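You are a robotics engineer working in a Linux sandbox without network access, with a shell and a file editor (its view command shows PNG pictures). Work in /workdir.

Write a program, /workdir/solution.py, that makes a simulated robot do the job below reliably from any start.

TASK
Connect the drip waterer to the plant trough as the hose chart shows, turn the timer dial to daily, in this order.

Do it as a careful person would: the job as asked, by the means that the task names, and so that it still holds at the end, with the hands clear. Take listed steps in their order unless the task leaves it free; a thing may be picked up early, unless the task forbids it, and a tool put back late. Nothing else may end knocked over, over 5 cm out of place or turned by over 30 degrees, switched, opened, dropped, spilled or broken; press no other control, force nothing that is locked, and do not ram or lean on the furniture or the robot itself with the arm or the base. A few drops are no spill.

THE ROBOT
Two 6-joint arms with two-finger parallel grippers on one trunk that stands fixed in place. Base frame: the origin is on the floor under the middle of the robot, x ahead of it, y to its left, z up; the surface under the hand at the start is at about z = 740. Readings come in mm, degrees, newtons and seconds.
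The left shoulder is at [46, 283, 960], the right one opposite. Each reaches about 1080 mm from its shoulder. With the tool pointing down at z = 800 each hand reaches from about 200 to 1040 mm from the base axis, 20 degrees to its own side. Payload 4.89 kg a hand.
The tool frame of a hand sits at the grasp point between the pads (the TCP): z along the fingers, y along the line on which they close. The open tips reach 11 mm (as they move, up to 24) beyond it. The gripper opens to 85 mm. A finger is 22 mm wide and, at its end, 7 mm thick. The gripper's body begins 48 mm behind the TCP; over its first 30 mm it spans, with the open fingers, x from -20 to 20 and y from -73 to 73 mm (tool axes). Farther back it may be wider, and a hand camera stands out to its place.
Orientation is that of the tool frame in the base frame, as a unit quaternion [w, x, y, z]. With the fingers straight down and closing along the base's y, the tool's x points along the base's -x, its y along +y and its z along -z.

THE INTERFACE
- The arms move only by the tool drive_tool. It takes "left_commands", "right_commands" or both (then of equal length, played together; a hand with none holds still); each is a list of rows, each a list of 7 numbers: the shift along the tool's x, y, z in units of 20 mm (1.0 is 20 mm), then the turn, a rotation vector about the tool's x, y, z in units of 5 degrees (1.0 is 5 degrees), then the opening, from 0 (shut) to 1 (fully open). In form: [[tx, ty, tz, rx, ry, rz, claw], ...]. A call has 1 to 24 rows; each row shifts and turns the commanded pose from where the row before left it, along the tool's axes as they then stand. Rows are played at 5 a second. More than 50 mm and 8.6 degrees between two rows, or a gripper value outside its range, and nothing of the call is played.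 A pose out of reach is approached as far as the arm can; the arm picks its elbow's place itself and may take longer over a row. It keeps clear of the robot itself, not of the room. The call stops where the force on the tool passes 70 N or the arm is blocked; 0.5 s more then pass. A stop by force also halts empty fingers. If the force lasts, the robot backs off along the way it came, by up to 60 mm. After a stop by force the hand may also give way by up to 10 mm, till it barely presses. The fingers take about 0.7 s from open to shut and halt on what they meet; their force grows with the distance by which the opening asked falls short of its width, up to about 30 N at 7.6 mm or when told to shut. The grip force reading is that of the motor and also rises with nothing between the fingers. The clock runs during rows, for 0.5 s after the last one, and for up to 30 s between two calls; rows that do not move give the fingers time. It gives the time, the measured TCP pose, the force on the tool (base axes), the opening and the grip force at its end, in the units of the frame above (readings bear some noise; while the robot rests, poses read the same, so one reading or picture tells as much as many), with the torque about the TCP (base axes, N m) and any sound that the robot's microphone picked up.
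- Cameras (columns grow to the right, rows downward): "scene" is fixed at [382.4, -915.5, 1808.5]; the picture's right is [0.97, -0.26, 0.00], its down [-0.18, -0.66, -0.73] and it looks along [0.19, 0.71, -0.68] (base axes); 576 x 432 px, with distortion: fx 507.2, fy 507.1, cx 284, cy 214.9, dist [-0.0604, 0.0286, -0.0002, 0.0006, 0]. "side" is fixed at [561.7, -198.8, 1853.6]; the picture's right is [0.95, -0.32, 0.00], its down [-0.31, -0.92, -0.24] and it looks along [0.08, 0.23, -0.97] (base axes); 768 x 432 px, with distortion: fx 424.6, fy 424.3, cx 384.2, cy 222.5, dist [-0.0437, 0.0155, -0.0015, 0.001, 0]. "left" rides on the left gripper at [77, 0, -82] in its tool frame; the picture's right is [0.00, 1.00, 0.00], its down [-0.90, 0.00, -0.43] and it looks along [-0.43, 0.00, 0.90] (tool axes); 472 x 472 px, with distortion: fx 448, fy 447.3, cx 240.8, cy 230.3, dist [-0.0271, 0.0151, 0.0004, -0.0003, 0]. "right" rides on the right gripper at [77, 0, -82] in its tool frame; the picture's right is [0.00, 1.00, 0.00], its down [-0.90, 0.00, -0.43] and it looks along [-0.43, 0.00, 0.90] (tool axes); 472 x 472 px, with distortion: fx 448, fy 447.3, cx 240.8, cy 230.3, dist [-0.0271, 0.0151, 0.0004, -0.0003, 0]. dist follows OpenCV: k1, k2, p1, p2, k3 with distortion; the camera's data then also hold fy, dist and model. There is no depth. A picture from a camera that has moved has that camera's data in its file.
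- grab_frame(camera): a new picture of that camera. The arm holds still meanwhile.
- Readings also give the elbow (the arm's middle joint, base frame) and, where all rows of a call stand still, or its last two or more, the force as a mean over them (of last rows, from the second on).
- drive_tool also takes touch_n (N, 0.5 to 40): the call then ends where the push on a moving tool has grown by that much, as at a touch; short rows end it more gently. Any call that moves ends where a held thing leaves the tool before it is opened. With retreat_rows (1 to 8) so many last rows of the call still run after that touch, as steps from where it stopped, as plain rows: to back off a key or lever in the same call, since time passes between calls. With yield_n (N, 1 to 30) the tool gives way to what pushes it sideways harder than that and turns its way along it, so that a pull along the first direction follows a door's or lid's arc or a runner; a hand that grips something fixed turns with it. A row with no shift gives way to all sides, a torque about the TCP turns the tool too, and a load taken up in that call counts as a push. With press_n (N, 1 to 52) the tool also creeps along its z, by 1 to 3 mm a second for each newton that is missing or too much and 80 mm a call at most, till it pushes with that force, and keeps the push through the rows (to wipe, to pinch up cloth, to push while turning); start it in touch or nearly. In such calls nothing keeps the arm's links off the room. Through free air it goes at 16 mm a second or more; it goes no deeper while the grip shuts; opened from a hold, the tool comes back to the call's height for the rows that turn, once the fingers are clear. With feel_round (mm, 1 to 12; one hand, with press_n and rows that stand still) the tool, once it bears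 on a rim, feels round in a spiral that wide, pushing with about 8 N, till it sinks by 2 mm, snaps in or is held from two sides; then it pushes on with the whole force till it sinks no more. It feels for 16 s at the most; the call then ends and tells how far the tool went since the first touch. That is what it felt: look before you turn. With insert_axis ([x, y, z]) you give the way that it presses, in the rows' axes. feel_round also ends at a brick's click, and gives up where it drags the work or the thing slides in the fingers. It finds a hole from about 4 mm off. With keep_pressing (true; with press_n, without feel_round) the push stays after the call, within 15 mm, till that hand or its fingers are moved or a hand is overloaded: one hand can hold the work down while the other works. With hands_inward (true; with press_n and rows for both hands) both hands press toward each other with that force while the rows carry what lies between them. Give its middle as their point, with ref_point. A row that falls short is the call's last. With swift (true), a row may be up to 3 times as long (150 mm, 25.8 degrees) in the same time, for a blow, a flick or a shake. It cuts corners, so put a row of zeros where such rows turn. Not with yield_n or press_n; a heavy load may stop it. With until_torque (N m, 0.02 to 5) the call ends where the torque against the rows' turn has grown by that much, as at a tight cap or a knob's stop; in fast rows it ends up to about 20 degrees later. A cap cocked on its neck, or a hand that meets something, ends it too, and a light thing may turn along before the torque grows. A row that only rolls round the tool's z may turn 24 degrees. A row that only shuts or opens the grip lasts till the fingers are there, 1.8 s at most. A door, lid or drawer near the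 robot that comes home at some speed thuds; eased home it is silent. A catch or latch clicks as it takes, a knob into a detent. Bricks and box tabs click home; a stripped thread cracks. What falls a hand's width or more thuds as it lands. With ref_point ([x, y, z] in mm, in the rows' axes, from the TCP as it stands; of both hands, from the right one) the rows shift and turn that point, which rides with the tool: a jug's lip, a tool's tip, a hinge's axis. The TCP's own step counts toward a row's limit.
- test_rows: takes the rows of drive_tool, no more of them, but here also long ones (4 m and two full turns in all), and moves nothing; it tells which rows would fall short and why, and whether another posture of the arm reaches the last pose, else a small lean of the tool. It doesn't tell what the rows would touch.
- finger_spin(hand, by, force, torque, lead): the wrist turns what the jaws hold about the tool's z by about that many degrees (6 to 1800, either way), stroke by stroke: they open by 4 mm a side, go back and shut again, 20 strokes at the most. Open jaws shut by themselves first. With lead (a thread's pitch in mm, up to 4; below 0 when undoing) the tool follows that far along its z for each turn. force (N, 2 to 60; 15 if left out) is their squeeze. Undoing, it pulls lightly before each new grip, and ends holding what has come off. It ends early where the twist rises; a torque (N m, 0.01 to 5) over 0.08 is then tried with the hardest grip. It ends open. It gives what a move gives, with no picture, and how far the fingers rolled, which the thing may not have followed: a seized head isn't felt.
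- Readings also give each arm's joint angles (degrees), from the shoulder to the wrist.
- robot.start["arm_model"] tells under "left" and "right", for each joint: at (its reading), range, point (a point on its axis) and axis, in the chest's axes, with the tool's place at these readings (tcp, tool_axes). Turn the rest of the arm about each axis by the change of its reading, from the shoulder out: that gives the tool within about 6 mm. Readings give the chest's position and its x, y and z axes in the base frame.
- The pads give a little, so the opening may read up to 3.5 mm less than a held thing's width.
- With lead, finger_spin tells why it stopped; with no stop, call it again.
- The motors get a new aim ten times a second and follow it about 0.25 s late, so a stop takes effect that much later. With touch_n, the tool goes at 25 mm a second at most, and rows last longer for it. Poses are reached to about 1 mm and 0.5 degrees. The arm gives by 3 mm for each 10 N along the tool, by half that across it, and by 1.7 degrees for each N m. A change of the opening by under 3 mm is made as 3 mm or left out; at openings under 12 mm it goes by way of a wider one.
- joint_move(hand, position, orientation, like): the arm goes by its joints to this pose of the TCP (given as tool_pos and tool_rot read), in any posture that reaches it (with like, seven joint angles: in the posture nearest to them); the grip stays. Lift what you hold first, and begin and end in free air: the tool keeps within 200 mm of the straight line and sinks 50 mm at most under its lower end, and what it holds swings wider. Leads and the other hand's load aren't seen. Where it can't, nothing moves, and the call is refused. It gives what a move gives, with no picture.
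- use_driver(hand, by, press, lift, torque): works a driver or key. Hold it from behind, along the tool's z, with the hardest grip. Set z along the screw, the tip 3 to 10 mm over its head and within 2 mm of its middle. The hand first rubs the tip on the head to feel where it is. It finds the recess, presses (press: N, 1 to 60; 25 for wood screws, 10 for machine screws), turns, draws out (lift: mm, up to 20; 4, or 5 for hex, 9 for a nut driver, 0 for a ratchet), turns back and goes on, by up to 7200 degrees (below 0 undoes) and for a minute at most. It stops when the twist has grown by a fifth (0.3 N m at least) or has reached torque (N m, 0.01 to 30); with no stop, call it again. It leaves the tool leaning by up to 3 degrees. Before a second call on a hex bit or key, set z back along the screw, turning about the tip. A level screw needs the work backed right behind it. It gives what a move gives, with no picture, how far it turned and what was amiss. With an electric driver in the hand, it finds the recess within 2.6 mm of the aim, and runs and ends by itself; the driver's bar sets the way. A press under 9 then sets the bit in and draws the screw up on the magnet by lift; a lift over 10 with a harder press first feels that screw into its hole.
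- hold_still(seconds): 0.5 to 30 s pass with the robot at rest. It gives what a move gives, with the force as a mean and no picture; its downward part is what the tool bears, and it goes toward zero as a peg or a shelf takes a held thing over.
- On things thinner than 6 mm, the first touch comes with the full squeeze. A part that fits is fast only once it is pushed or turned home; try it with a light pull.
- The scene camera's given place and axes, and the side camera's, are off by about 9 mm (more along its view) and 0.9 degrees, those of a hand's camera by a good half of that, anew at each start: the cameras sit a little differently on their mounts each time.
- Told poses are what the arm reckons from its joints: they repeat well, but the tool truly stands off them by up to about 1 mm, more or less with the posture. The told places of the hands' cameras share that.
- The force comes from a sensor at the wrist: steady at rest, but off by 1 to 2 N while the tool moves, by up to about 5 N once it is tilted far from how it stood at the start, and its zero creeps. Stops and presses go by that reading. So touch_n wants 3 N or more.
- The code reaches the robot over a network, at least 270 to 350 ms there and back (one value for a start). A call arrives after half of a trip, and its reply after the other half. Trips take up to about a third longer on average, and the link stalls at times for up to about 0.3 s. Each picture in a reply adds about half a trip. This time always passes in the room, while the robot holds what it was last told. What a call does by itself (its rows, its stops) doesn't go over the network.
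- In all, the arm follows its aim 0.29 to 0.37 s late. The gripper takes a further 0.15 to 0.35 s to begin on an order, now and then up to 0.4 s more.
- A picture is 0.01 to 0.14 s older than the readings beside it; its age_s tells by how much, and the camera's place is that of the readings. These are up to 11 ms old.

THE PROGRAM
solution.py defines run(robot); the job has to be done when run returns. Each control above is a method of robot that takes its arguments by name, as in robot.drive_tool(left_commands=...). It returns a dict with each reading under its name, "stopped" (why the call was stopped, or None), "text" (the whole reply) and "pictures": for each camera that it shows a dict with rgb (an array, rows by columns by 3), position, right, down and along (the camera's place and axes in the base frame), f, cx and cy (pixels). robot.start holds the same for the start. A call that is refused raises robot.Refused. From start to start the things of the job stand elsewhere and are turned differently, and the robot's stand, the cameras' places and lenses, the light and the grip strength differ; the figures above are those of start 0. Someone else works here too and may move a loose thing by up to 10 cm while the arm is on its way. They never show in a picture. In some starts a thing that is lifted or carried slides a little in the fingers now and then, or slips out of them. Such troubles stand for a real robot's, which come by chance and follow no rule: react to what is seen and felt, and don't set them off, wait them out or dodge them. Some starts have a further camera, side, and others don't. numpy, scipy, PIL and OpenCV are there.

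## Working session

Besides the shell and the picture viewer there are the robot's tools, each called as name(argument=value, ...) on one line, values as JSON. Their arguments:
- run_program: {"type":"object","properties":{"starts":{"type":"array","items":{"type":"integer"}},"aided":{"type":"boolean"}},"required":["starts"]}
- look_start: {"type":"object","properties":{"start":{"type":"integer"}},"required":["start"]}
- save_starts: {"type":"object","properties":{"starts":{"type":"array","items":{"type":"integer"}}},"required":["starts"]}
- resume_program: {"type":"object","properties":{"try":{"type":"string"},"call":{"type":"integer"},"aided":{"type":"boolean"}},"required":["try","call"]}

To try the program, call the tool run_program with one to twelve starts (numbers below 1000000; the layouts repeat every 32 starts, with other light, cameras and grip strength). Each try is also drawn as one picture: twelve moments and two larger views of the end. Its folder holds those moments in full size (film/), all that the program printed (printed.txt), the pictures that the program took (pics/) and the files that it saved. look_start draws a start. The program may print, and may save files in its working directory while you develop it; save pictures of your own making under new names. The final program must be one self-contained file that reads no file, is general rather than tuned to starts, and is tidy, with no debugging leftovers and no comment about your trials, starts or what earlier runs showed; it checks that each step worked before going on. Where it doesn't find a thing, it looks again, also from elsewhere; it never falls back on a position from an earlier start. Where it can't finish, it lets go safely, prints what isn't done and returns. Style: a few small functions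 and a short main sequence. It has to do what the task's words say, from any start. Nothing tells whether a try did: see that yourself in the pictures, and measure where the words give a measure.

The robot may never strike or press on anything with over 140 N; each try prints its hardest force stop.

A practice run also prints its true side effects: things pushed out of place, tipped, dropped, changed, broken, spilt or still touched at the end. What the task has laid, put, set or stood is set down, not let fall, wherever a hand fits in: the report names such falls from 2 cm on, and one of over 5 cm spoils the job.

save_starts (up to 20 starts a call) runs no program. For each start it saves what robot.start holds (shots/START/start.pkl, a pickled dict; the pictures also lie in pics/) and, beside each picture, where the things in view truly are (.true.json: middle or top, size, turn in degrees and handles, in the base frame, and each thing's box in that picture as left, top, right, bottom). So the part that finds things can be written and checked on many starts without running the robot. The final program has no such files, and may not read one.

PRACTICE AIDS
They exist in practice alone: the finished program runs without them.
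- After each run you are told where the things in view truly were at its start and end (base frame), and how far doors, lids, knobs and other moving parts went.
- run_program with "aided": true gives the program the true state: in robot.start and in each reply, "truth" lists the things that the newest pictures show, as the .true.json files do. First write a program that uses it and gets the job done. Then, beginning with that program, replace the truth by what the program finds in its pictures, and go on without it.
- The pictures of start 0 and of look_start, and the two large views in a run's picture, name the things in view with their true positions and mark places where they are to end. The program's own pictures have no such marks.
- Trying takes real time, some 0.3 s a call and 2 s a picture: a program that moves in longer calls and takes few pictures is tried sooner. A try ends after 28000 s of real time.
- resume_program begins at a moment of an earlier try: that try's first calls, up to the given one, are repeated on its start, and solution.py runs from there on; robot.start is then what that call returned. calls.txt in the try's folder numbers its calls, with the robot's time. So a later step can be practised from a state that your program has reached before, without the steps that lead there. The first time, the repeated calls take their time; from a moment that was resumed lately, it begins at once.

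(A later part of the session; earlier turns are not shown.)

run_program(starts=[1024,1025,1026,1029,1030,1032,1035,1038,1040,1043,1046,1049])

```text
start 1024: the program ran to its end; ended at 744 s after 313 calls; force stops 0; side effects: none; picture: runs/029_start1024/film.png
truly, at the start (base frame, mm): yellow hose middle [582.0, 15.0, 744.0]; yellow connector middle [582.0, 304.0, 747.0], turned -6.0 degrees; yellow connector middle [581.0, -273.0, 747.0], turned -7.0 degrees; red hose middle [502.0, -22.0, 744.0]; red connector middle [513.0, 266.0, 747.0], turned -7.0 degrees; red connector middle [492.0, -310.0, 747.0], turned -9.0 degrees; blue hose middle [636.0, -65.0, 744.0]; blue connector middle [604.0, 221.0, 747.0], turned 0.0 degrees; blue connector middle [669.0, -352.0, 747.0], turned -3.0 degrees; timer dial middle [709.0, 201.0, 879.0], turned to 0.0 degrees (shut 0.0, open 180.0); drip waterer middle [723.0, 177.0, 805.0], turned -89.0 degrees; plant trough middle [713.0, -109.0, 815.0], turned -85.0 degrees
truly, at the end (base frame, mm): yellow hose middle [564.0, 9.0, 757.0]; yellow connector middle [655.0, 237.0, 778.0], turned 155.0 degrees; yellow connector middle [654.0, -208.0, 778.0], turned 76.0 degrees; red hose middle [505.0, 82.0, 758.0]; red connector middle [656.0, 176.0, 778.0], turned 156.0 degrees; red connector middle [639.0, -19.0, 778.0], turned -48.0 degrees; blue hose middle [512.0, -9.0, 757.0]; blue connector middle [658.0, 114.0, 778.0], turned -153.0 degrees; blue connector middle [646.0, -114.0, 778.0], turned 173.0 degrees; timer dial middle [709.0, 201.0, 879.0], turned to 89.5 degrees (shut 0.0, open 180.0); drip waterer middle [723.0, 178.0, 805.0], turned -89.0 degrees; plant trough middle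 [713.0, -109.0, 815.0], turned -85.0 degrees; hose chart middle [972.0, -34.0, 873.0], turned -84.0 degrees
truly, parts that move: timer dial turns from 0 (shut) to 180 (open) degrees: 0 at the start, 0 to 89.5 on the way, 89.5 at the end; kit box lid flap turns from 90 (shut) to 0 (open) degrees: 0 at the start, 0 to 0 on the way, 0 at the end; kit box right lid wing turns from 90 (shut) to 0 (open) degrees: 0 at the start, 0 to 0 on the way, 0 at the end; kit box lid turns from 90 (shut) to 0 (open) degrees: 0 at the start, 0 to 0 on the way, 0 at the end; kit box left lid wing turns from 90 (shut) to 0 (open) degrees: 0 at the start, 0 to 0 on the way, 0 at the end
Done: the three hoses are connected and the timer is at daily.

start 1025: the program ran to its end; ended at 299 s after 170 calls; force stops 0; side effects: none; picture: runs/029_start1025/film.png
truly, at the start (base frame, mm): yellow hose middle [572.0, 119.0, 744.0]; yellow connector middle [404.0, 354.0, 747.0], turned 26.0 degrees; yellow connector middle [726.0, -126.0, 747.0], turned 11.0 degrees; red hose middle [547.0, 19.0, 744.0]; red connector middle [335.0, 214.0, 747.0], turned 40.0 degrees; red connector middle [759.0, -178.0, 747.0], turned 32.0 degrees; blue hose middle [610.0, 63.0, 753.0]; blue connector middle [368.0, 220.0, 747.0], turned -127.0 degrees; blue connector middle [845.0, -102.0, 747.0], turned 52.0 degrees; timer dial middle [571.0, 307.0, 879.0], turned to 0.0 degrees (shut 0.0, open 180.0); drip waterer middle [598.0, 307.0, 805.0], turned -27.0 degrees; hose chart middle [843.0, 408.0, 873.0], turned -48.0 degrees
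truly, at the end (base frame, mm): yellow hose middle [519.0, 117.0, 747.0]; yellow connector middle [305.0, 309.0, 748.0], turned 48.0 degrees; yellow connector middle [715.0, -93.0, 748.0], turned -143.0 degrees; red hose middle [561.0, 49.0, 745.0]; red connector middle [372.0, 267.0, 747.0], turned 55.0 degrees; red connector middle [749.0, -169.0, 747.0], turned 34.0 degrees; blue hose middle [610.0, 63.0, 753.0]; blue connector middle [368.0, 221.0, 747.0], turned -128.0 degrees; blue connector middle [845.0, -102.0, 747.0], turned 53.0 degrees; timer dial middle [571.0, 307.0, 879.0], turned to 0.0 degrees (shut 0.0, open 180.0); drip waterer middle [598.0, 307.0, 805.0], turned -27.0 degrees
truly, parts that move: timer dial turns from 0 (shut) to 180 (open) degrees: 0 at the start, 0 to 0 on the way, 0 at the end
Trying again: row 1 steps farther than a row can; nothing moved.
Trying again: the right hand fell short.
Trying again: the right hand fell short.
Trying again: the right hand fell short.
Trying again: the right hand fell short.
Trying again: the right hand fell short.
Trying again: the right hand fell short.
Trying again: the right hand fell short.
Trying again: the right hand fell short.
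Trying again: the right hand fell short.
Trying again: the right hand fell short.
Trying again: the right hand fell short.
Trying again: the right hand fell short.
Trying again: the right hand fell short.
Trying again: the right hand fell short.
Trying again: the right hand fell short.
Trying again: the right hand fell short.
Trying again: the right hand fell short.
Trying again: the right hand fell short.
Trying again: the right hand fell short.
Trying again: the right hand fell short.
Trying again: the right hand fell short.
Trying again: the right hand fell short.
Trying again: the right hand fell short.
Trying again: the right hand fell short.
Trying again: the right hand fell short.
Trying again: the right hand fell short.
Trying again: the right hand fell short.
Trying again: the right hand fell short.
Trying again: the right hand fell short.
Not done: the hoses are not connected and the timer is not set, as the work on the waterer did not come off.

start 1026: the program ran to its end; ended at 661 s after 272 calls; force stops 0; side effects: none; picture: runs/029_start1026/film.png
truly, at the start (base frame, mm): yellow hose middle [418.0, -316.0, 745.0]; yellow connector middle [439.0, -30.0, 747.0], turned -6.0 degrees; yellow connector middle [369.0, -599.0, 748.0], turned 88.0 degrees; red hose middle [354.0, -463.0, 744.0]; red connector middle [337.0, -175.0, 747.0], turned -4.0 degrees; red connector middle [375.0, -751.0, 747.0], turned -4.0 degrees; blue hose middle [377.0, -343.0, 744.0]; blue connector middle [346.0, -56.0, 747.0], turned -2.0 degrees; blue connector middle [420.0, -628.0, 747.0], turned -1.0 degrees; timer dial middle [551.0, -213.0, 879.0], turned to 0.0 degrees (shut 0.0, open 180.0); plant trough middle [570.0, -521.0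, 815.0], turned -87.0 degrees
truly, at the end (base frame, mm): yellow hose middle [400.0, -414.0, 757.0]; yellow connector middle [491.0, -186.0, 778.0], turned -162.0 degrees; yellow connector middle [508.0, -619.0, 778.0], turned -75.0 degrees; red hose middle [358.0, -347.0, 757.0]; red connector middle [503.0, -247.0, 778.0], turned 123.0 degrees; red connector middle [498.0, -429.0, 778.0], turned 80.0 degrees; blue hose middle [367.0, -430.0, 758.0]; blue connector middle [514.0, -308.0, 778.0], turned 102.0 degrees; blue connector middle [503.0, -524.0, 778.0], turned 95.0 degrees; timer dial middle [551.0, -213.0, 879.0], turned to 89.8 degrees (shut 0.0, open 180.0); drip waterer middle [568.0, -235.0, 805.0], turned -79.0 degrees; hose chart middle [791.0, -342.0, 873.0], turned -91.0 degrees; plant trough middle [570.0, -521.0, 815.0], turned -87.0 degrees
truly, parts that move: timer dial turns from 0 (shut) to 180 (open) degrees: 0 at the start, 0 to 89.8 on the way, 89.8 at the end; kit box lid flap turns from 90 (shut) to 0 (open) degrees: 0 at the start, 0 to 0 on the way, 0 at the end; kit box left lid wing turns from 90 (shut) to 0 (open) degrees: 0 at the start, 0 to 0 on the way, 0 at the end; kit box lid turns from 90 (shut) to 0 (open) degrees: 0 at the start, 0 to 0 on the way, 0 at the end; kit box right lid wing turns from 90 (shut) to 0 (open) degrees: 0 at the start, 0 to 0 on the way, 0 at the end
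Done: the three hoses are connected and the timer is at daily.

start 1029: the program ran to its end; ended at 649 s after 273 calls; force stops 0; side effects: none; picture: runs/029_start1029/film.png
truly, at the start (base frame, mm): yellow hose middle [717.0, 44.0, 744.0]; yellow connector middle [472.0, 197.0, 747.0], turned 52.0 degrees; yellow connector middle [962.0, -108.0, 747.0], turned 51.0 degrees; red hose middle [583.0, 2.0, 744.0]; red connector middle [372.0, 199.0, 747.0], turned 42.0 degrees; red connector middle [794.0, -195.0, 747.0], turned 40.0 degrees; blue hose middle [680.0, 146.0, 744.0]; blue connector middle [461.0, 334.0, 747.0], turned 43.0 degrees; blue connector middle [899.0, -41.0, 747.0], turned 40.0 degrees; timer dial middle [620.0, 339.0, 879.0], turned to 0.0 degrees (shut 0.0, open 180.0)
truly, at the end (base frame, mm): yellow hose middle [665.0, 110.0, 764.0]; yellow connector middle [556.0, 325.0, 778.0], turned -139.0 degrees; yellow connector middle [893.0, 42.0, 778.0], turned 148.0 degrees; red hose middle [576.0, 117.0, 759.0]; red connector middle [601.0, 284.0, 778.0], turned -162.0 degrees; red connector middle [745.0, 161.0, 778.0], turned -22.0 degrees; blue hose middle [643.0, 64.0, 756.0]; blue connector middle [647.0, 242.0, 778.0], turned 160.0 degrees; blue connector middle [819.0, 101.0, 778.0], turned -20.0 degrees; timer dial middle [620.0, 339.0, 879.0], turned to 90.0 degrees (shut 0.0, open 180.0); drip waterer middle [647.0, 332.0, 805.0], turned -43.0 degrees; hose chart middle [944.0, 354.0, 873.0], turned -42.0 degrees; plant trough middle [860.0, 153.0, 815.0], turned -39.0 degrees
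truly, parts that move: timer dial turns from 0 (shut) to 180 (open) degrees: 0 at the start, 0 to 90 on the way, 90 at the end; kit box lid flap turns from 90 (shut) to 0 (open) degrees: 0 at the start, 0 to 0 on the way, 0 at the end; kit box lid turns from 90 (shut) to 0 (open) degrees: 0 at the start, 0 to 0 on the way, 0 at the end; kit box right lid wing turns from 90 (shut) to 0 (open) degrees: 0 at the start, 0 to 0 on the way, 0 at the end; kit box left lid wing turns from 90 (shut) to 0 (open) degrees: 0 at the start, 0 to 0 on the way, 0 at the end; kit box left back ear turns from 90 (shut) to 0 (open) degrees: 0 at the start, 0 to 0 on the way, 0 at the end
Done: the three hoses are connected and the timer is at daily.

start 1030: the program ran to its end; ended at 811 s after 336 calls; force stops 0; side effects: none; picture: runs/029_start1030/film.png
truly, at the start (base frame, mm): yellow hose middle [718.0, -139.0, 744.0]; yellow connector middle [511.0, 62.0, 747.0], turned 39.0 degrees; yellow connector middle [925.0, -340.0, 747.0], turned 39.0 degrees; red hose middle [592.0, -111.0, 744.0]; red connector middle [408.0, 111.0, 747.0], turned 35.0 degrees; red connector middle [777.0, -332.0, 747.0], turned 33.0 degrees; blue hose middle [689.0, -32.0, 744.0]; blue connector middle [484.0, 171.0, 747.0], turned 39.0 degrees; blue connector middle [894.0, -235.0, 747.0], turned 36.0 degrees; timer dial middle [656.0, 182.0, 879.0], turned to 0.0 degrees (shut 0.0, open 180.0); drip waterer middle [683.0, 185.0, 805.0], turned -23.0 degrees
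truly, at the end (base frame, mm): yellow hose middle [697.0, -70.0, 757.0]; yellow connector middle [600.0, 148.0, 778.0], turned -121.0 degrees; yellow connector middle [916.0, -123.0, 778.0], turned 77.0 degrees; red hose middle [659.0, -34.0, 762.0]; red connector middle [657.0, 124.0, 778.0], turned -54.0 degrees; red connector middle [804.0, 30.0, 778.0], turned 40.0 degrees; blue hose middle [674.0, -62.0, 762.0]; blue connector middle [713.0, 99.0, 778.0], turned 57.0 degrees; blue connector middle [860.0, -46.0, 777.0], turned -137.0 degrees; timer dial middle [656.0, 182.0, 879.0], turned to 90.2 degrees (shut 0.0, open 180.0); drip waterer middle [683.0, 185.0, 805.0], turned -23.0 degrees; hose chart middle [1004.0, 192.0, 873.0], turned -44.0 degrees; plant trough middle [914.0, -7.0, 815.0], turned -54.0 degrees
truly, parts that move: timer dial turns from 0 (shut) to 180 (open) degrees: 0 at the start, 0 to 90.2 on the way, 90.2 at the end; kit box lid flap turns from 90 (shut) to 0 (open) degrees: 0 at the start, 0 to 0 on the way, 0 at the end; kit box left lid wing turns from 90 (shut) to 0 (open) degrees: 0 at the start, 0 to 0 on the way, 0 at the end; kit box lid turns from 90 (shut) to 0 (open) degrees: 0 at the start, 0 to 0 on the way, 0 at the end; kit box right lid wing turns from 90 (shut) to 0 (open) degrees: 0 at the start, 0 to 0 on the way, 0 at the end; kit box back wall turns from 90 (shut) to 0 (open) degrees: -0 at the start, -0 to -0 on the way, -0 at the end
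Done: the three hoses are connected and the timer is at daily.

start 1032: the program ran to its end; ended at 1036 s after 443 calls; force stops 0; side effects: none; picture: runs/029_start1032/film.png
truly, at the start (base frame, mm): yellow hose middle [476.0, -296.0, 744.0]; yellow connector middle [516.0, -12.0, 747.0], turned -13.0 degrees; yellow connector middle [440.0, -582.0, 747.0], turned -10.0 degrees; red hose middle [345.0, -351.0, 744.0]; red connector middle [336.0, -63.0, 747.0], turned -3.0 degrees; red connector middle [354.0, -639.0, 747.0], turned -5.0 degrees; blue hose middle [495.0, -448.0, 746.0]; blue connector middle [442.0, -164.0, 748.0], turned 104.0 degrees; blue connector middle [527.0, -734.0, 747.0], turned -126.0 degrees; timer dial middle [611.0, -192.0, 879.0], turned to 0.0 degrees (shut 0.0, open 180.0); plant trough middle [575.0, -500.0, 815.0], turned -86.0 degrees
truly, at the end (base frame, mm): yellow hose middle [423.0, -408.0, 759.0]; yellow connector middle [546.0, -185.0, 778.0], turned -178.0 degrees; yellow connector middle [516.0, -599.0, 778.0], turned 79.0 degrees; red hose middle [400.0, -312.0, 762.0]; red connector middle [575.0, -240.0, 778.0], turned 122.0 degrees; red connector middle [502.0, -410.0, 778.0], turned 94.0 degrees; blue hose middle [420.0, -412.0, 757.0]; blue connector middle [607.0, -293.0, 778.0], turned 119.0 degrees; blue connector middle [509.0, -505.0, 778.0], turned 94.0 degrees; timer dial middle [612.0, -192.0, 879.0], turned to 90.4 degrees (shut 0.0, open 180.0); drip waterer middle [635.0, -206.0, 805.0], turned -61.0 degrees; hose chart middle [846.0, -400.0, 873.0], turned -90.0 degrees; plant trough middle [575.0, -500.0, 815.0], turned -86.0 degrees
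truly, parts that move: timer dial turns from 0 (shut) to 180 (open) degrees: 0 at the start, 0 to 90.4 on the way, 90.4 at the end; kit box lid flap turns from 90 (shut) to 0 (open) degrees: 0 at the start, 0 to 0 on the way, 0 at the end; kit box left lid wing turns from 90 (shut) to 0 (open) degrees: 0 at the start, 0 to 0 on the way, 0 at the end; kit box lid turns from 90 (shut) to 0 (open) degrees: 0 at the start, 0 to 0 on the way, 0 at the end; kit box right back ear turns from 90 (shut) to 0 (open) degrees: 0 at the start, 0 to 0 on the way, 0 at the end; kit box right lid wing turns from 90 (shut) to 0 (open) degrees: 0 at the start, 0 to 0 on the way, 0 at the end
Trying again: the red hose does not lie free where it was seen.
Trying again: stopped in row 17 (right hand): the force on the tool changed by as much as was asked; the commanded pose now lies on the row's line, as far along as the tool got.
Trying again: stopped in row 17 (right hand): the force on the tool changed by as much as was asked; the commanded pose now lies on the row's line, as far along as the tool got.
Trying again: stopped in row 16 (right hand): the force on the tool changed by as much as was asked; the commanded pose now lies on the row's line, as far along as the tool got.
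Trying again: stopped in row 4 (right hand): the force on the tool changed by as much as was asked; the commanded pose now lies on the row's line, as far along as the tool got.
Done: the three hoses are connected and the timer is at daily.

start 1035: the program ran to its end; ended at 596 s after 255 calls; force stops 0; side effects: none; picture: runs/029_start1035/film.png
truly, at the start (base frame, mm): yellow hose middle [582.0, -22.0, 744.0]; yellow connector middle [380.0, 183.0, 747.0], turned 38.0 degrees; yellow connector middle [785.0, -228.0, 747.0], turned 38.0 degrees; red hose middle [515.0, -50.0, 744.0]; red connector middle [315.0, 157.0, 747.0], turned 39.0 degrees; red connector middle [715.0, -258.0, 747.0], turned 37.0 degrees; blue hose middle [700.0, -12.0, 744.0]; blue connector middle [514.0, 209.0, 747.0], turned 34.0 degrees; blue connector middle [886.0, -232.0, 747.0], turned 31.0 degrees; timer dial middle [648.0, 233.0, 879.0], turned to 0.0 degrees (shut 0.0, open 180.0); drip waterer middle [674.0, 224.0, 805.0], turned -48.0 degrees
truly, at the end (base frame, mm): yellow hose middle [635.0, -6.0, 764.0]; yellow connector middle [583.0, 226.0, 778.0], turned 162.0 degrees; yellow connector middle [854.0, -111.0, 778.0], turned -73.0 degrees; red hose middle [575.0, 38.0, 760.0]; red connector middle [624.0, 180.0, 778.0], turned -176.0 degrees; red connector middle [763.0, 56.0, 778.0], turned -97.0 degrees; blue hose middle [628.0, -37.0, 756.0]; blue connector middle [665.0, 134.0, 778.0], turned -155.0 degrees; blue connector middle [808.0, -27.0, 778.0], turned -43.0 degrees; timer dial middle [648.0, 233.0, 879.0], turned to 89.4 degrees (shut 0.0, open 180.0); drip waterer middle [674.0, 224.0, 805.0], turned -48.0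 degrees; hose chart middle [925.0, 260.0, 873.0], turned -46.0 degrees; plant trough middle [867.0, 5.0, 815.0], turned -61.0 degrees
truly, parts that move: timer dial turns from 0 (shut) to 180 (open) degrees: 0 at the start, 0 to 89.4 on the way, 89.4 at the end; kit box lid flap turns from 90 (shut) to 0 (open) degrees: 0 at the start, 0 to 0 on the way, 0 at the end; kit box left lid wing turns from 90 (shut) to 0 (open) degrees: 0 at the start, 0 to 0 on the way, 0 at the end; kit box lid turns from 90 (shut) to 0 (open) degrees: 0 at the start, 0 to 0 on the way, 0 at the end; kit box right lid wing turns from 90 (shut) to 0 (open) degrees: 0 at the start, 0 to 0 on the way, 0 at the end
Done: the three hoses are connected and the timer is at daily.

start 1038: the program ran to its end; ended at 619 s after 269 calls; force stops 0; side effects: none; picture: runs/029_start1038/film.png
truly, at the start (base frame, mm): yellow hose middle [751.0, -120.0, 745.0]; yellow connector middle [520.0, 48.0, 747.0], turned -134.0 degrees; yellow connector middle [1002.0, -259.0, 747.0], turned 55.0 degrees; red hose middle [612.0, -120.0, 744.0]; red connector middle [434.0, 107.0, 747.0], turned 34.0 degrees; red connector middle [791.0, -346.0, 747.0], turned 31.0 degrees; blue hose middle [648.0, 3.0, 744.0]; blue connector middle [442.0, 204.0, 747.0], turned 36.0 degrees; blue connector middle [833.0, -217.0, 747.0], turned 11.0 degrees; timer dial middle [611.0, 194.0, 879.0], turned to 0.0 degrees (shut 0.0, open 180.0); drip waterer middle [637.0, 186.0, 805.0], turned -45.0 degrees
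truly, at the end (base frame, mm): yellow hose middle [633.0, -45.0, 767.0]; yellow connector middle [547.0, 182.0, 778.0], turned -42.0 degrees; yellow connector middle [855.0, -151.0, 778.0], turned -56.0 degrees; red hose middle [568.0, -40.0, 757.0]; red connector middle [590.0, 139.0, 778.0], turned -110.0 degrees; red connector middle [729.0, -10.0, 778.0], turned 117.0 degrees; blue hose middle [611.0, -89.0, 759.0]; blue connector middle [634.0, 95.0, 778.0], turned -140.0 degrees; blue connector middle [792.0, -81.0, 778.0], turned 144.0 degrees; timer dial middle [611.0, 194.0, 879.0], turned to 90.0 degrees (shut 0.0, open 180.0); drip waterer middle [637.0, 186.0, 805.0], turned -45.0 degrees; hose chart middle [889.0, 247.0, 873.0], turned -40.0 degrees; plant trough middle [842.0, -36.0, 815.0], turned -48.0 degrees
truly, parts that move: timer dial turns from 0 (shut) to 180 (open) degrees: 0 at the start, 0 to 90 on the way, 90 at the end; kit box lid flap turns from 90 (shut) to 0 (open) degrees: 0 at the start, 0 to 0 on the way, 0 at the end; kit box lid turns from 90 (shut) to 0 (open) degrees: 0 at the start, 0 to 0 on the way, 0 at the end; kit box right lid wing turns from 90 (shut) to 0 (open) degrees: 0 at the start, 0 to 0 on the way, 0 at the end; kit box left lid wing turns from 90 (shut) to 0 (open) degrees: 0 at the start, 0 to 0 on the way, 0 at the end; kit box back wall turns from 90 (shut) to 0 (open) degrees: -0 at the start, -0 to -0 on the way, -0 at the end
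Done: the three hoses are connected and the timer is at daily.

start 1040: the program ran to its end; ended at 784 s after 331 calls; force stops 0; side effects: none; picture: runs/029_start1040/film.png
truly, at the start (base frame, mm): yellow hose middle [472.0, 35.0, 744.0]; yellow connector middle [437.0, 321.0, 747.0], turned 1.0 degrees; yellow connector middle [507.0, -251.0, 747.0], turned 0.0 degrees; red hose middle [389.0, 26.0, 744.0]; red connector middle [392.0, 315.0, 747.0], turned -5.0 degrees; red connector middle [385.0, -262.0, 747.0], turned -8.0 degrees; blue hose middle [568.0, -33.0, 744.0]; blue connector middle [548.0, 254.0, 747.0], turned -2.0 degrees; blue connector middle [590.0, -321.0, 747.0], turned -5.0 degrees; timer dial middle [715.0, 163.0, 879.0], turned to 0.0 degrees (shut 0.0, open 180.0); drip waterer middle [735.0, 145.0, 805.0], turned -71.0 degrees
truly, at the end (base frame, mm): yellow hose middle [542.0, -26.0, 763.0]; yellow connector middle [652.0, 182.0, 778.0], turned -103.0 degrees; yellow connector middle [655.0, -236.0, 778.0], turned 74.0 degrees; red hose middle [552.0, -5.0, 759.0]; red connector middle [672.0, 124.0, 778.0], turned -170.0 degrees; red connector middle [671.0, -48.0, 778.0], turned 5.0 degrees; blue hose middle [539.0, -68.0, 759.0]; blue connector middle [692.0, 65.0, 778.0], turned 111.0 degrees; blue connector middle [663.0, -142.0, 778.0], turned 165.0 degrees; timer dial middle [715.0, 163.0, 879.0], turned to 90.3 degrees (shut 0.0, open 180.0); drip waterer middle [735.0, 145.0, 805.0], turned -71.0 degrees; hose chart middle [938.0, -55.0, 873.0], turned -92.0 degrees; plant trough middle [729.0, -148.0, 815.0], turned -95.0 degrees
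truly, parts that move: timer dial turns from 0 (shut) to 180 (open) degrees: 0 at the start, 0 to 90.3 on the way, 90.3 at the end; kit box lid flap turns from 90 (shut) to 0 (open) degrees: 0 at the start, 0 to 0 on the way, 0 at the end; kit box left lid wing turns from 90 (shut) to 0 (open) degrees: 0 at the start, 0 to 0 on the way, 0 at the end; kit box lid turns from 90 (shut) to 0 (open) degrees: 0 at the start, 0 to 0 on the way, 0 at the end; kit box right lid wing turns from 90 (shut) to 0 (open) degrees: 0 at the start, 0 to 0 on the way, 0 at the end
Trying again: the yellow connector does not lie free where it was seen.
Trying again: the yellow connector does not lie free where it was seen.
Done: the three hoses are connected and the timer is at daily.

start 1043: the program ran to its end; ended at 636 s after 268 calls; force stops 0; side effects: none; picture: runs/029_start1043/film.png
truly, at the start (base frame, mm): yellow hose middle [424.0, 97.0, 744.0]; yellow connector middle [438.0, 385.0, 747.0], turned -16.0 degrees; yellow connector middle [426.0, -191.0, 748.0], turned 92.0 degrees; red hose middle [430.0, -70.0, 745.0]; red connector middle [492.0, 212.0, 748.0], turned -14.0 degrees; red connector middle [382.0, -355.0, 747.0], turned -178.0 degrees; blue hose middle [584.0, 60.0, 744.0]; blue connector middle [604.0, 348.0, 747.0], turned -10.0 degrees; blue connector middle [565.0, -228.0, 747.0], turned -13.0 degrees; timer dial middle [665.0, 201.0, 879.0], turned to 0.0 degrees (shut 0.0, open 180.0); plant trough middle [657.0, -97.0, 815.0], turned -91.0 degrees
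truly, at the end (base frame, mm): yellow hose middle [500.0, 27.0, 761.0]; yellow connector middle [613.0, 240.0, 778.0], turned -160.0 degrees; yellow connector middle [588.0, -190.0, 778.0], turned 86.0 degrees; red hose middle [459.0, 102.0, 759.0]; red connector middle [611.0, 178.0, 778.0], turned 144.0 degrees; red connector middle [592.0, 0.0, 778.0], turned 104.0 degrees; blue hose middle [459.0, 0.0, 756.0]; blue connector middle [610.0, 116.0, 778.0], turned 91.0 degrees; blue connector middle [590.0, -95.0, 778.0], turned 90.0 degrees; timer dial middle [665.0, 201.0, 879.0], turned to 90.3 degrees (shut 0.0, open 180.0); drip waterer middle [678.0, 177.0, 805.0], turned -91.0 degrees; hose chart middle [879.0, 29.0, 873.0], turned -86.0 degrees; plant trough middle [657.0, -97.0, 815.0], turned -91.0 degrees
truly, parts that move: timer dial turns from 0 (shut) to 180 (open) degrees: 0 at the start, 0 to 90.3 on the way, 90.3 at the end; kit box lid flap turns from 90 (shut) to 0 (open) degrees: 0 at the start, 0 to 0 on the way, 0 at the end; kit box left lid wing turns from 90 (shut) to 0 (open) degrees: 0 at the start, 0 to 0 on the way, 0 at the end; kit box lid turns from 90 (shut) to 0 (open) degrees: 0 at the start, 0 to 0 on the way, 0 at the end; kit box right lid wing turns from 90 (shut) to 0 (open) degrees: 0 at the start, 0 to 0 on the way, 0 at the end
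Done: the three hoses are connected and the timer is at daily.

start 1046: the program ran to its end; ended at 992 s after 420 calls; force stops 0; side effects: none; picture: runs/029_start1046/film.png
truly, at the start (base frame, mm): yellow hose middle [591.0, 43.0, 745.0]; yellow connector middle [425.0, 278.0, 747.0], turned 29.0 degrees; yellow connector middle [713.0, -214.0, 748.0], turned 106.0 degrees; red hose middle [693.0, -109.0, 745.0]; red connector middle [500.0, 97.0, 748.0], turned 166.0 degrees; red connector middle [905.0, -303.0, 747.0], turned 33.0 degrees; blue hose middle [587.0, -12.0, 744.0]; blue connector middle [348.0, 147.0, 747.0], turned 51.0 degrees; blue connector middle [825.0, -175.0, 747.0], turned 40.0 degrees; timer dial middle [601.0, 205.0, 879.0], turned to 0.0 degrees (shut 0.0, open 180.0); drip waterer middle [628.0, 208.0, 805.0], turned -22.0 degrees
truly, at the end (base frame, mm): yellow hose middle [494.0, 133.0, 745.0]; yellow connector middle [297.0, 324.0, 697.0], turned -95.0 degrees; yellow connector middle [699.0, -70.0, 748.0], turned 47.0 degrees; red hose middle [702.0, -90.0, 750.0]; red connector middle [603.0, 146.0, 778.0], turned -15.0 degrees; red connector middle [932.0, -244.0, 747.0], turned 63.0 degrees; blue hose middle [751.0, -101.0, 750.0]; blue connector middle [661.0, 123.0, 778.0], turned 159.0 degrees; blue connector middle [990.0, -231.0, 748.0], turned 74.0 degrees; timer dial middle [601.0, 205.0, 879.0], turned to 0.0 degrees (shut 0.0, open 180.0); drip waterer middle [628.0, 208.0, 805.0], turned -22.0 degrees
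truly, parts that move: timer dial turns from 0 (shut) to 180 (open) degrees: 0 at the start, 0 to 0 on the way, 0 at the end; kit box lid flap turns from 90 (shut) to 0 (open) degrees: 0 at the start, 0 to 0 on the way, 0 at the end; kit box left lid wing turns from 90 (shut) to 0 (open) degrees: 0 at the start, 0 to 0 on the way, 0 at the end; kit box lid turns from 90 (shut) to 0 (open) degrees: 0 at the start, 0 to 0 on the way, 0 at the end; kit box right lid wing turns from 90 (shut) to 0 (open) degrees: 0 at the start, 0 to 0 on the way, 0 at the end
Trying again: the yellow connector does not lie free where it was seen.
Trying again: the yellow connector does not lie free where it was seen.
Trying again: the yellow connector does not lie free where it was seen.
Trying again: the yellow connector does not lie free where it was seen.
Trying again: the yellow hose does not lie free where it was seen.
Trying again: row 1 steps farther than a row can; nothing moved.
Trying again: row 1 steps farther than a row can; nothing moved.
Trying again: row 1 steps farther than a row can; nothing moved.
Trying again: row 1 steps farther than a row can; nothing moved.
Trying again: row 1 steps farther than a row can; nothing moved.
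Trying again: row 1 steps farther than a row can; nothing moved.
Trying again: row 1 steps farther than a row can; nothing moved.
Trying again: row 1 steps farther than a row can; nothing moved.
Trying again: row 1 steps farther than a row can; nothing moved.
Trying again: row 1 steps farther than a row can; nothing moved.
Trying again: row 1 steps farther than a row can; nothing moved.
Trying again: row 1 steps farther than a row can; nothing moved.
Trying again: row 1 steps farther than a row can; nothing moved.
Trying again: row 1 steps farther than a row can; nothing moved.
Trying again: row 1 steps farther than a row can; nothing moved.
Trying again: row 1 steps farther than a row can; nothing moved.
Trying again: row 1 steps farther than a row can; nothing moved.
Trying again: row 1 steps farther than a row can; nothing moved.
Trying again: row 1 steps farther than a row can; nothing moved.
Not done: the hoses are not connected and the timer is not set, as the work on the waterer did not come off.

start 1049: the program ran to its end; ended at 1640 s after 678 calls; force stops 0; side effects: none; picture: runs/029_start1049/film.png
truly, at the start (base frame, mm): yellow hose middle [430.0, -302.0, 744.0]; yellow connector middle [472.0, -16.0, 747.0], turned -19.0 degrees; yellow connector middle [389.0, -587.0, 747.0], turned -16.0 degrees; red hose middle [386.0, -361.0, 744.0]; red connector middle [431.0, -76.0, 747.0], turned -13.0 degrees; red connector middle [342.0, -646.0, 747.0], turned -16.0 degrees; blue hose middle [480.0, -449.0, 744.0]; blue connector middle [481.0, -161.0, 747.0], turned -12.0 degrees; blue connector middle [489.0, -737.0, 747.0], turned -9.0 degrees; timer dial middle [603.0, -207.0, 879.0], turned to 0.0 degrees (shut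 0.0, open 180.0); plant trough middle [566.0, -511.0, 815.0], turned -91.0 degrees
truly, at the end (base frame, mm): yellow hose middle [427.0, -369.0, 750.0]; yellow connector middle [582.0, -170.0, 778.0], turned 142.0 degrees; yellow connector middle [414.0, -645.0, 747.0], turned 6.0 degrees; red hose middle [415.0, -160.0, 744.0]; red connector middle [511.0, 103.0, 725.0], turned 87.0 degrees; red connector middle [344.0, -437.0, 747.0], turned -19.0 degrees; blue hose middle [461.0, -485.0, 750.0]; blue connector middle [592.0, -293.0, 778.0], turned 96.0 degrees; blue connector middle [530.0, -735.0, 748.0], turned 37.0 degrees; timer dial middle [638.0, -203.0, 879.0], turned to 0.0 degrees (shut 0.0, open 180.0); drip waterer middle [653.0, -226.0, 805.0], turned -85.0 degrees
truly, parts that move: timer dial turns from 0 (shut) to 180 (open) degrees: 0 at the start, 0 to 0 on the way, 0 at the end; kit box lid flap turns from 90 (shut) to 0 (open) degrees: 0 at the start, 0 to 0 on the way, 0 at the end; kit box lid turns from 90 (shut) to 0 (open) degrees: 0 at the start, 0 to 0 on the way, 0 at the end; kit box right lid wing turns from 90 (shut) to 0 (open) degrees: 0 at the start, 0 to 0 on the way, 0 at the end; kit box left lid wing turns from 90 (shut) to 0 (open) degrees: 0 at the start, 0 to 0 on the way, 0 at the end
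Trying again: the right hand fell short.
Trying again: the right hand fell short.
Trying again: the grasp missed.
Trying again: the grasp missed.
Trying again: the grasp missed.
Trying again: the grasp missed.
Trying again: the red connector does not lie free where it was seen.
Trying again: the red connector does not lie free where it was seen.
Trying again: the grasp missed.
Trying again: the grasp missed.
Trying again: the grasp missed.
Trying again: the grasp missed.
Trying again: the red connector does not lie free where it was seen.
Trying again: the red connector does not lie free where it was seen.
Trying again: the red connector does not lie free where it was seen.
Trying again: the red connector does not lie free where it was seen.
Trying again: the red connector does not lie free where it was seen.
Not done: the hoses are not connected and the timer is not set, as the work on the waterer did not come off.
```

```bash
cd /workdir; grep -E "SCRAMBLE|scramble|SURVEY|PLUG|SHIFT|Trying|While|order|reach|stopped|test " runs/029_start1025/log.txt | head -30 | cut -c1-260; echo; grep -E "SCRAMBLE|scramble|SURVEY|PLUG|SHIFT|Trying|While|order|reach|stopped|test " runs/029_start1046/log.txt | head -62 | cut -c1-190
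```

```text
SCRAMBLE waterer red
   SHIFT red right [366. 189. 740. -37.   0.   0.] 40 0   [403. 240. 740. -37.   0.   0.] end [335. 214. 139.] 
SCRAMBLE waterer yellow
   SHIFT yellow right [405. 354. 740. 129.   0.   0.] 0 0   [306. 307. 740. 136.   0.   0.] end [405. 354. 129.] 
SCRAMBLE trough blue
       173.9 left [ 204.   720.1 1157.3   63.9   -0.4   -0. ] [-0.3 -0.1 -0.2] ['left hand out of reach, approached as far as the arm can: row 3 (row 3: the arm would meet the other arm; short by 20.0 mm and 4.0 degrees)']
scramble trouble the left hand fell short
SCRAMBLE trough red
       177.8 left [ 205.6  719.4 1157.3   63.3   -0.4   -0. ] [ 0.  -0.4  0.2] ['left hand out of reach, approached as far as the arm can: row 2 (row 2: the arm would meet the other arm; short by 36.0 mm and 7.0 degrees)']
scramble trouble the left hand fell short
SURVEY waterer set() 180.2
       181.9 right [309.  267.7 936.6 129.1   0.    0. ] [ 0.2  0.2 -0.6] ['right hand out of reach, approached as far as the arm can: row 3 (row 3: the arm would meet the other arm; short by 25.0 mm and 4.0 degrees)']
Trying again: row 1 steps farther than a row can; nothing moved.
SURVEY waterer set() 184.6
       186.1 right [308.9 267.8 936.4 129.1  -0.    0.1] [ 0.2  0.3 -0.5] ['right hand out of reach, approached as far as the arm can: row 2 (row 2: the arm would meet the other arm; short by 39.0 mm and 7.0 degrees)']
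Trying again: the right hand fell short.
SURVEY waterer set() 188.4
       189.8 right [308.9 267.8 936.4 129.1  -0.    0.1] [ 0.3  0.2 -0.6] ['right hand out of reach, approached as far as the arm can: row 2 (row 2: the arm would meet the other arm; short by 39.0 mm and 7.0 degrees)']
Trying again: the right hand fell short.
SURVEY waterer set() 192.3
       193.7 right [308.9 267.8 936.4 129.1  -0.    0.1] [ 0.3  0.3 -0.6] ['right hand out of reach, approached as far as the arm can: row 2 (row 2: the arm would meet the other arm; short by 39.0 mm and 7.0 degrees)']
Trying again: the right hand fell short.
SURVEY waterer set() 196.2
       197.7 right [308.9 267.8 936.4 129.1  -0.    0.1] [-0.1  0.3 -0.3] ['right hand out of reach, approached as far as the arm can: row 2 (row 2: the arm would meet the other arm; short by 39.0 mm and 7.0 degrees)']
Trying again: the right hand fell short.
SURVEY waterer set() 200.1
       201.5 right [308.9 267.8 936.4 129.1  -0.    0.1] [ 0.1  0.2 -0.5] ['right hand out of reach, approached as far as the arm can: row 2 (row 2: the arm would meet the other arm; short by 39.0 mm and 7.0 degrees)']
Trying again: the right hand fell short.
SURVEY waterer set() 203.9
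       205.3 right [308.9 267.8 936.4 129.1  -0.    0.1] [ 0.   0.3 -0.1] ['right hand out of reach, approached as far as the arm can: row 2 (row 2: the arm would meet the other arm; short by 39.0 mm and 7.0 degrees)']

SCRAMBLE waterer yellow
   SHIFT yellow left [425. 277. 740. 126.   0.   0.] 0 0   [360. 360. 740. 162.   0.   0.] end [425. 277. 126.] 
SCRAMBLE waterer red
   SHIFT red left [494.  97. 740. 125.   0.   0.] 0 0   [422.  93. 740.  96.   0.   0.] end [494.  97. 125.] 
SCRAMBLE trough yellow
   SHIFT yellow right [ 644. -112.  740.   95.    0.    0.] 0 0 high  [706. -78. 740. 132.   0.   0.] end [ 644. -112.  -85.] 
SCRAMBLE trough red
   SHIFT red right [ 858. -253.  740.  -38.    0.    0.] 0 0   [ 899. -262.  740.  -53.    0.    0.] end [ 858. -253.  -38.] 
SURVEY waterer set() 259.2
   order {'red': 76, 'blue': 172, 'yellow': 185}
   PLUG blue left goal [-90. -58.  50.] [ 15. -20.]
SURVEY waterer {'blue'} 343.5
   order {'red': 76, 'yellow': 184}
   PLUG red left goal [-90.   0.  51.] [15.  0.]
SURVEY waterer {'blue', 'red'} 416.5
   order {'yellow': 184}
   PLUG yellow left goal [-90.  62.  51.] [15.  0.]
Trying again: the yellow connector does not lie free where it was seen.
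SURVEY waterer {'blue', 'red'} 455.9
   order {'yellow': 184}
   PLUG yellow left goal [-58.  62.  38.] [15.  0.]
Trying again: the yellow connector does not lie free where it was seen.
SURVEY waterer {'blue', 'red'} 497.6
   order {'yellow': 184}
   SHIFT yellow left [372. 365. 740. -45.   0.   0.] 0 0   [349. 343. 740. -60.   0.   0.] end [372. 365. 135.] 
SURVEY waterer {'blue', 'red'} 562.9
   order {'yellow': 200}
   PLUG yellow left goal [-90.  62.  51.] [15.  0.]
Trying again: the yellow connector does not lie free where it was seen.
SURVEY waterer {'blue', 'red'} 605.0
   order {'yellow': 200}
   PLUG yellow left goal [-58.  62.  38.] [15.  0.]
Trying again: the yellow connector does not lie free where it was seen.
SURVEY waterer {'blue', 'red'} 646.8
   order {'yellow': 199}
   test right [319. 323. 890. -58.   0.   0.] row 4: the arm would meet the other arm; short by 44.0 mm and 34.0 deg
   test right [319. 323. 890. 122.   0.   0.] row 2: the arm would meet the other arm; short by 30.0 mm and 1.0 degr
   test right [319. 323. 895. -58.  25.   0.] row 3: the arm would meet the other arm; short by 11.0 mm and 8.0 degr
   SHIFT yellow right [338. 334. 745. 137.  25.   0.] 0 0   [315. 312. 745. 122.  25.   0.] end [338. 334. 137.] 
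Trying again: the yellow hose does not lie free where it was seen.
SURVEY waterer {'blue', 'red'} 683.1
   order {'yellow': 200}
   SHIFT yellow right [369. 309. 740. -38.   0.   0.] 40 0   [346. 287. 740. -53.   0.   0.] end [338. 334. 138.] 
SURVEY waterer {'blue', 'red'} 749.7
   order {'yellow': 300}
   SHIFT yellow right [317. 314. 740. 129.   0.   0.] 0 0   [340. 336. 740. 129.   0.   0.] end [317. 314. 129.] 
SURVEY waterer {'blue', 'red'} 828.3
   order {'yellow': 300}
   SHIFT yellow right [336. 335. 740. 130.   0.   0.] 0 0   [313. 313. 740. 130.   0.   0.] end [336. 335. 130.] 
SURVEY waterer {'blue', 'red'} 909.5
       910.9 right [317.3 285.9 932.8 125.3  -0.1  -0.3] [ 1.1 -0.4  0.1] ['right hand out of reach, approached as far as the arm can: row 2 (row 2: the arm would meet the other arm; short b
Trying again: row 1 steps farther than a row can; nothing moved.
SURVEY waterer {'blue', 'red'} 913.7
       915.1 right [317.3 285.8 932.9 125.2  -0.2  -0.2] [ 0.6 -0.8  0.2] ['right hand out of reach, approached as far as the arm can: row 2 (row 2: the arm would meet the other arm; short b
Trying again: row 1 steps farther than a row can; nothing moved.
SURVEY waterer {'blue', 'red'} 917.9
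       919.3 right [317.3 285.8 932.9 125.2  -0.2  -0.2] [ 0.8 -0.8  0.1] ['right hand out of reach, approached as far as the arm can: row 2 (row 2: the arm would meet the other arm; short b
Trying again: row 1 steps farther than a row can; nothing moved.
SURVEY waterer {'blue', 'red'} 922.1
       923.5 right [317.3 285.8 932.9 125.2  -0.2  -0.2] [ 0.7 -0.5  0. ] ['right hand out of reach, approached as far as the arm can: row 2 (row 2: the arm would meet the other arm; short b
Trying again: row 1 steps farther than a row can; nothing moved.
SURVEY waterer {'blue', 'red'} 926.3
```

```bash
cd /workdir && grep -E "SCRAMBLE|scramble|SURVEY|PLUG|SHIFT|Trying|While|reach|stopped|PUSH|locate w" runs/029_start1049/log.txt | head -75 | cut -c1-165
```

```text
   locate waterer [ 561.8 -230.1    5.4   -9. ] moved [ -9.8 -18.4  18.8] 1.0 599
SCRAMBLE waterer red
   locate waterer [ 562.3 -234.3    5.3   -2.2] moved [-0.3 -0.4  0.3] 1.0 581
   SHIFT red left [430. -78. 740. -98.   0.   0.] 0 0   [429. -36. 740. -59.   0.   0.] end [430. -78.  82.] 
SCRAMBLE waterer blue
   locate waterer [ 562.6 -233.8    5.2   -1.9] moved [ 0.3  0.5 -0.1] 1.0 577
   SHIFT blue right [ 481. -202.  740.  -92.    0.    0.] 40 0   [ 469. -156.  740.  -93.    0.    0.] end [ 480. -162.   87.] 
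SCRAMBLE trough yellow
   SHIFT yellow right [ 395. -525.  740.   90.    0.    0.] 64 0  bundled [ 408. -440.  740.   91.    0.    0.] end [ 388. -588.  -99.] 
SCRAMBLE trough blue
   SHIFT blue right [ 487. -689.  745.   93.   25.    0.] 0 0   [ 437. -602.  745.   65.   25.    0.] end [ 487. -689.  -87.] 
SURVEY waterer set() 235.6
   locate waterer [ 562.2 -234.6    5.3   -2. ] moved [-0.4 -0.8  0.1] 1.0 568
   SHIFT blue right [469. -40. 740. -87.   0.   0.] 0 0 high  [ 406.  -28.  740. -117.    0.    0.] end [469. -40.  93.] 
SURVEY waterer set() 283.3
   locate waterer [ 562.4 -234.6    5.3   -2.1] moved [ 0.2  0.  -0. ] 1.0 580
   PLUG blue right goal [-90. -58.  50.] [ 15. -20.]
   PUSH blue waterer 0 19 tilt [ 14.1 -20.1] went 15.0 snap [15.   0.7 -0.2] [-1.   0.1  1.8]
SURVEY waterer {'blue'} 344.9
   locate waterer [ 562.3 -234.7    5.3   -1.9] moved [-0.2  0.5 -0. ] 1.0 595
   SHIFT yellow left [468.  23. 740.  78.   0.   0.] 40 0  bundled [499.  16. 740.  63.   0.   0.] end [478.  62.  76.] 
SURVEY waterer {'blue'} 400.3
   locate waterer [ 562.5 -234.4    5.3   -2. ] moved [0.2 0.3 0. ] 1.0 579
   SHIFT yellow right [477. -62. 740.  75.   0.   0.] 124 0   [540. -74. 740.  75.   0.   0.] end [527.  52.  60.] 
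SURVEY waterer {'blue'} 448.9
   locate waterer [ 562.3 -234.2    5.3   -1.8] moved [-0.2  0.2 -0. ] 1.0 585
   PLUG yellow right goal [-90.  62.  51.] [15.  0.]
   PUSH yellow waterer 0 19 tilt [14.3  0.1] went 14.3 snap [14.3 -0.2  0.5] [0.5 0.9 1.3]
SURVEY waterer {'yellow', 'blue'} 510.7
   locate waterer [ 562.5 -234.3    5.3   -2.2] moved [ 0.1  1.4 -0. ] 1.0 591
   PLUG red right goal [-90.   0.  51.] [15.  0.]
   PUSH red waterer 0 19 tilt [21.2 -0.3] went 20.4 None [20.4  0.4  0.6] [-15.8  -0.4   1.5]
Trying again: the right hand fell short.
SURVEY waterer {'yellow', 'blue'} 605.0
   locate waterer [ 581.2 -232.1    5.1   -2.2] moved [18.8  3.3 -0.1] 1.0 572
   PLUG red right goal [-58.   0.  38.] [15.  0.]
   PUSH red waterer 0 19 tilt [19.9 -0.1] went 17.8 None [17.8  0.5  0.2] [-18.9  -1.5   3.3]
Trying again: the right hand fell short.
SURVEY waterer {'yellow', 'blue'} 698.1
   locate waterer [ 597.5 -230.3    4.8   -2. ] moved [16.2  3.  -0.3] 1.0 554
   SHIFT red left [509.  62. 740.  67.   0.   0.] 0 0   [478.  71. 740.  67.   0.   0.] end [509.  62.  67.] 
SURVEY waterer {'yellow', 'blue'} 749.3
   locate waterer [ 597.7 -230.     4.8   -1.9] moved [ 0.2  0.3 -0.1] 1.0 592
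   PLUG red right goal [-90.   0.  51.] [15.  0.]
Trying again: the grasp missed.
SURVEY waterer {'yellow', 'blue'} 788.2
   locate waterer [ 597.7 -230.4    4.8   -2.1] moved [ 0.  -0.4  0.1] 1.0 595
   PLUG red right goal [-58.   0.  38.] [15.  0.]
Trying again: the grasp missed.
SURVEY waterer {'yellow', 'blue'} 827.7
   locate waterer [ 597.6 -230.4    4.8   -1.9] moved [-0. -0. -0.] 1.0 576
   SHIFT red left [479.  73. 740.  68.   0.   0.] 0 0   [510.  64. 740.  68.   0.   0.] end [479.  73.  68.] 
SURVEY waterer {'yellow', 'blue'} 881.6
   locate waterer [ 597.5 -230.3    4.8   -2.2] moved [-0.1  0.1  0. ] 1.0 607
   PLUG red right goal [-90.   0.  51.] [15.  0.]
Trying again: the grasp missed.
SURVEY waterer {'yellow', 'blue'} 921.0
   locate waterer [ 597.5 -230.4    4.8   -1.8] moved [-0. -0.  0.] 1.0 576
   PLUG red right goal [-58.   0.  38.] [15.  0.]
Trying again: the grasp missed.
SURVEY waterer {'yellow', 'blue'} 960.3
   locate waterer [ 597.8 -230.4    4.8   -2. ] moved [ 0.3 -0.   0. ] 1.0 606
   SHIFT red left [512.  69. 740.  64.   0.   0.] 0 0   [481.  79. 740.  64.   0.   0.] end [512.  69.  64.] 
SURVEY waterer {'yellow', 'blue'} 1014.4
   locate waterer [ 597.7 -230.3    4.8   -1.8] moved [-0.1  0.1 -0.1] 1.0 577
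   PLUG red right goal [-90.   0.  51.] [15.  0.]
Trying again: the red connector does not lie free where it was seen.
SURVEY waterer {'yellow', 'blue'} 1043.2
   locate waterer [ 597.4 -230.3    4.8   -2. ] moved [-0.3 -0.   0. ] 1.0 603
   PLUG red right goal [-58.  -0.  38.] [15.  0.]
Trying again: the red connector does not lie free where it was seen.
SURVEY waterer {'yellow', 'blue'} 1071.8
   locate waterer [ 597.5 -230.5    4.8   -1.9] moved [ 0.1 -0.2  0. ] 1.0 586
   SHIFT red left [481.  82. 740.  65.   0.   0.] 0 0   [511.  73. 740.  65.   0.   0.] end [481.  82.  65.] 
SURVEY waterer {'yellow', 'blue'} 1126.0
```

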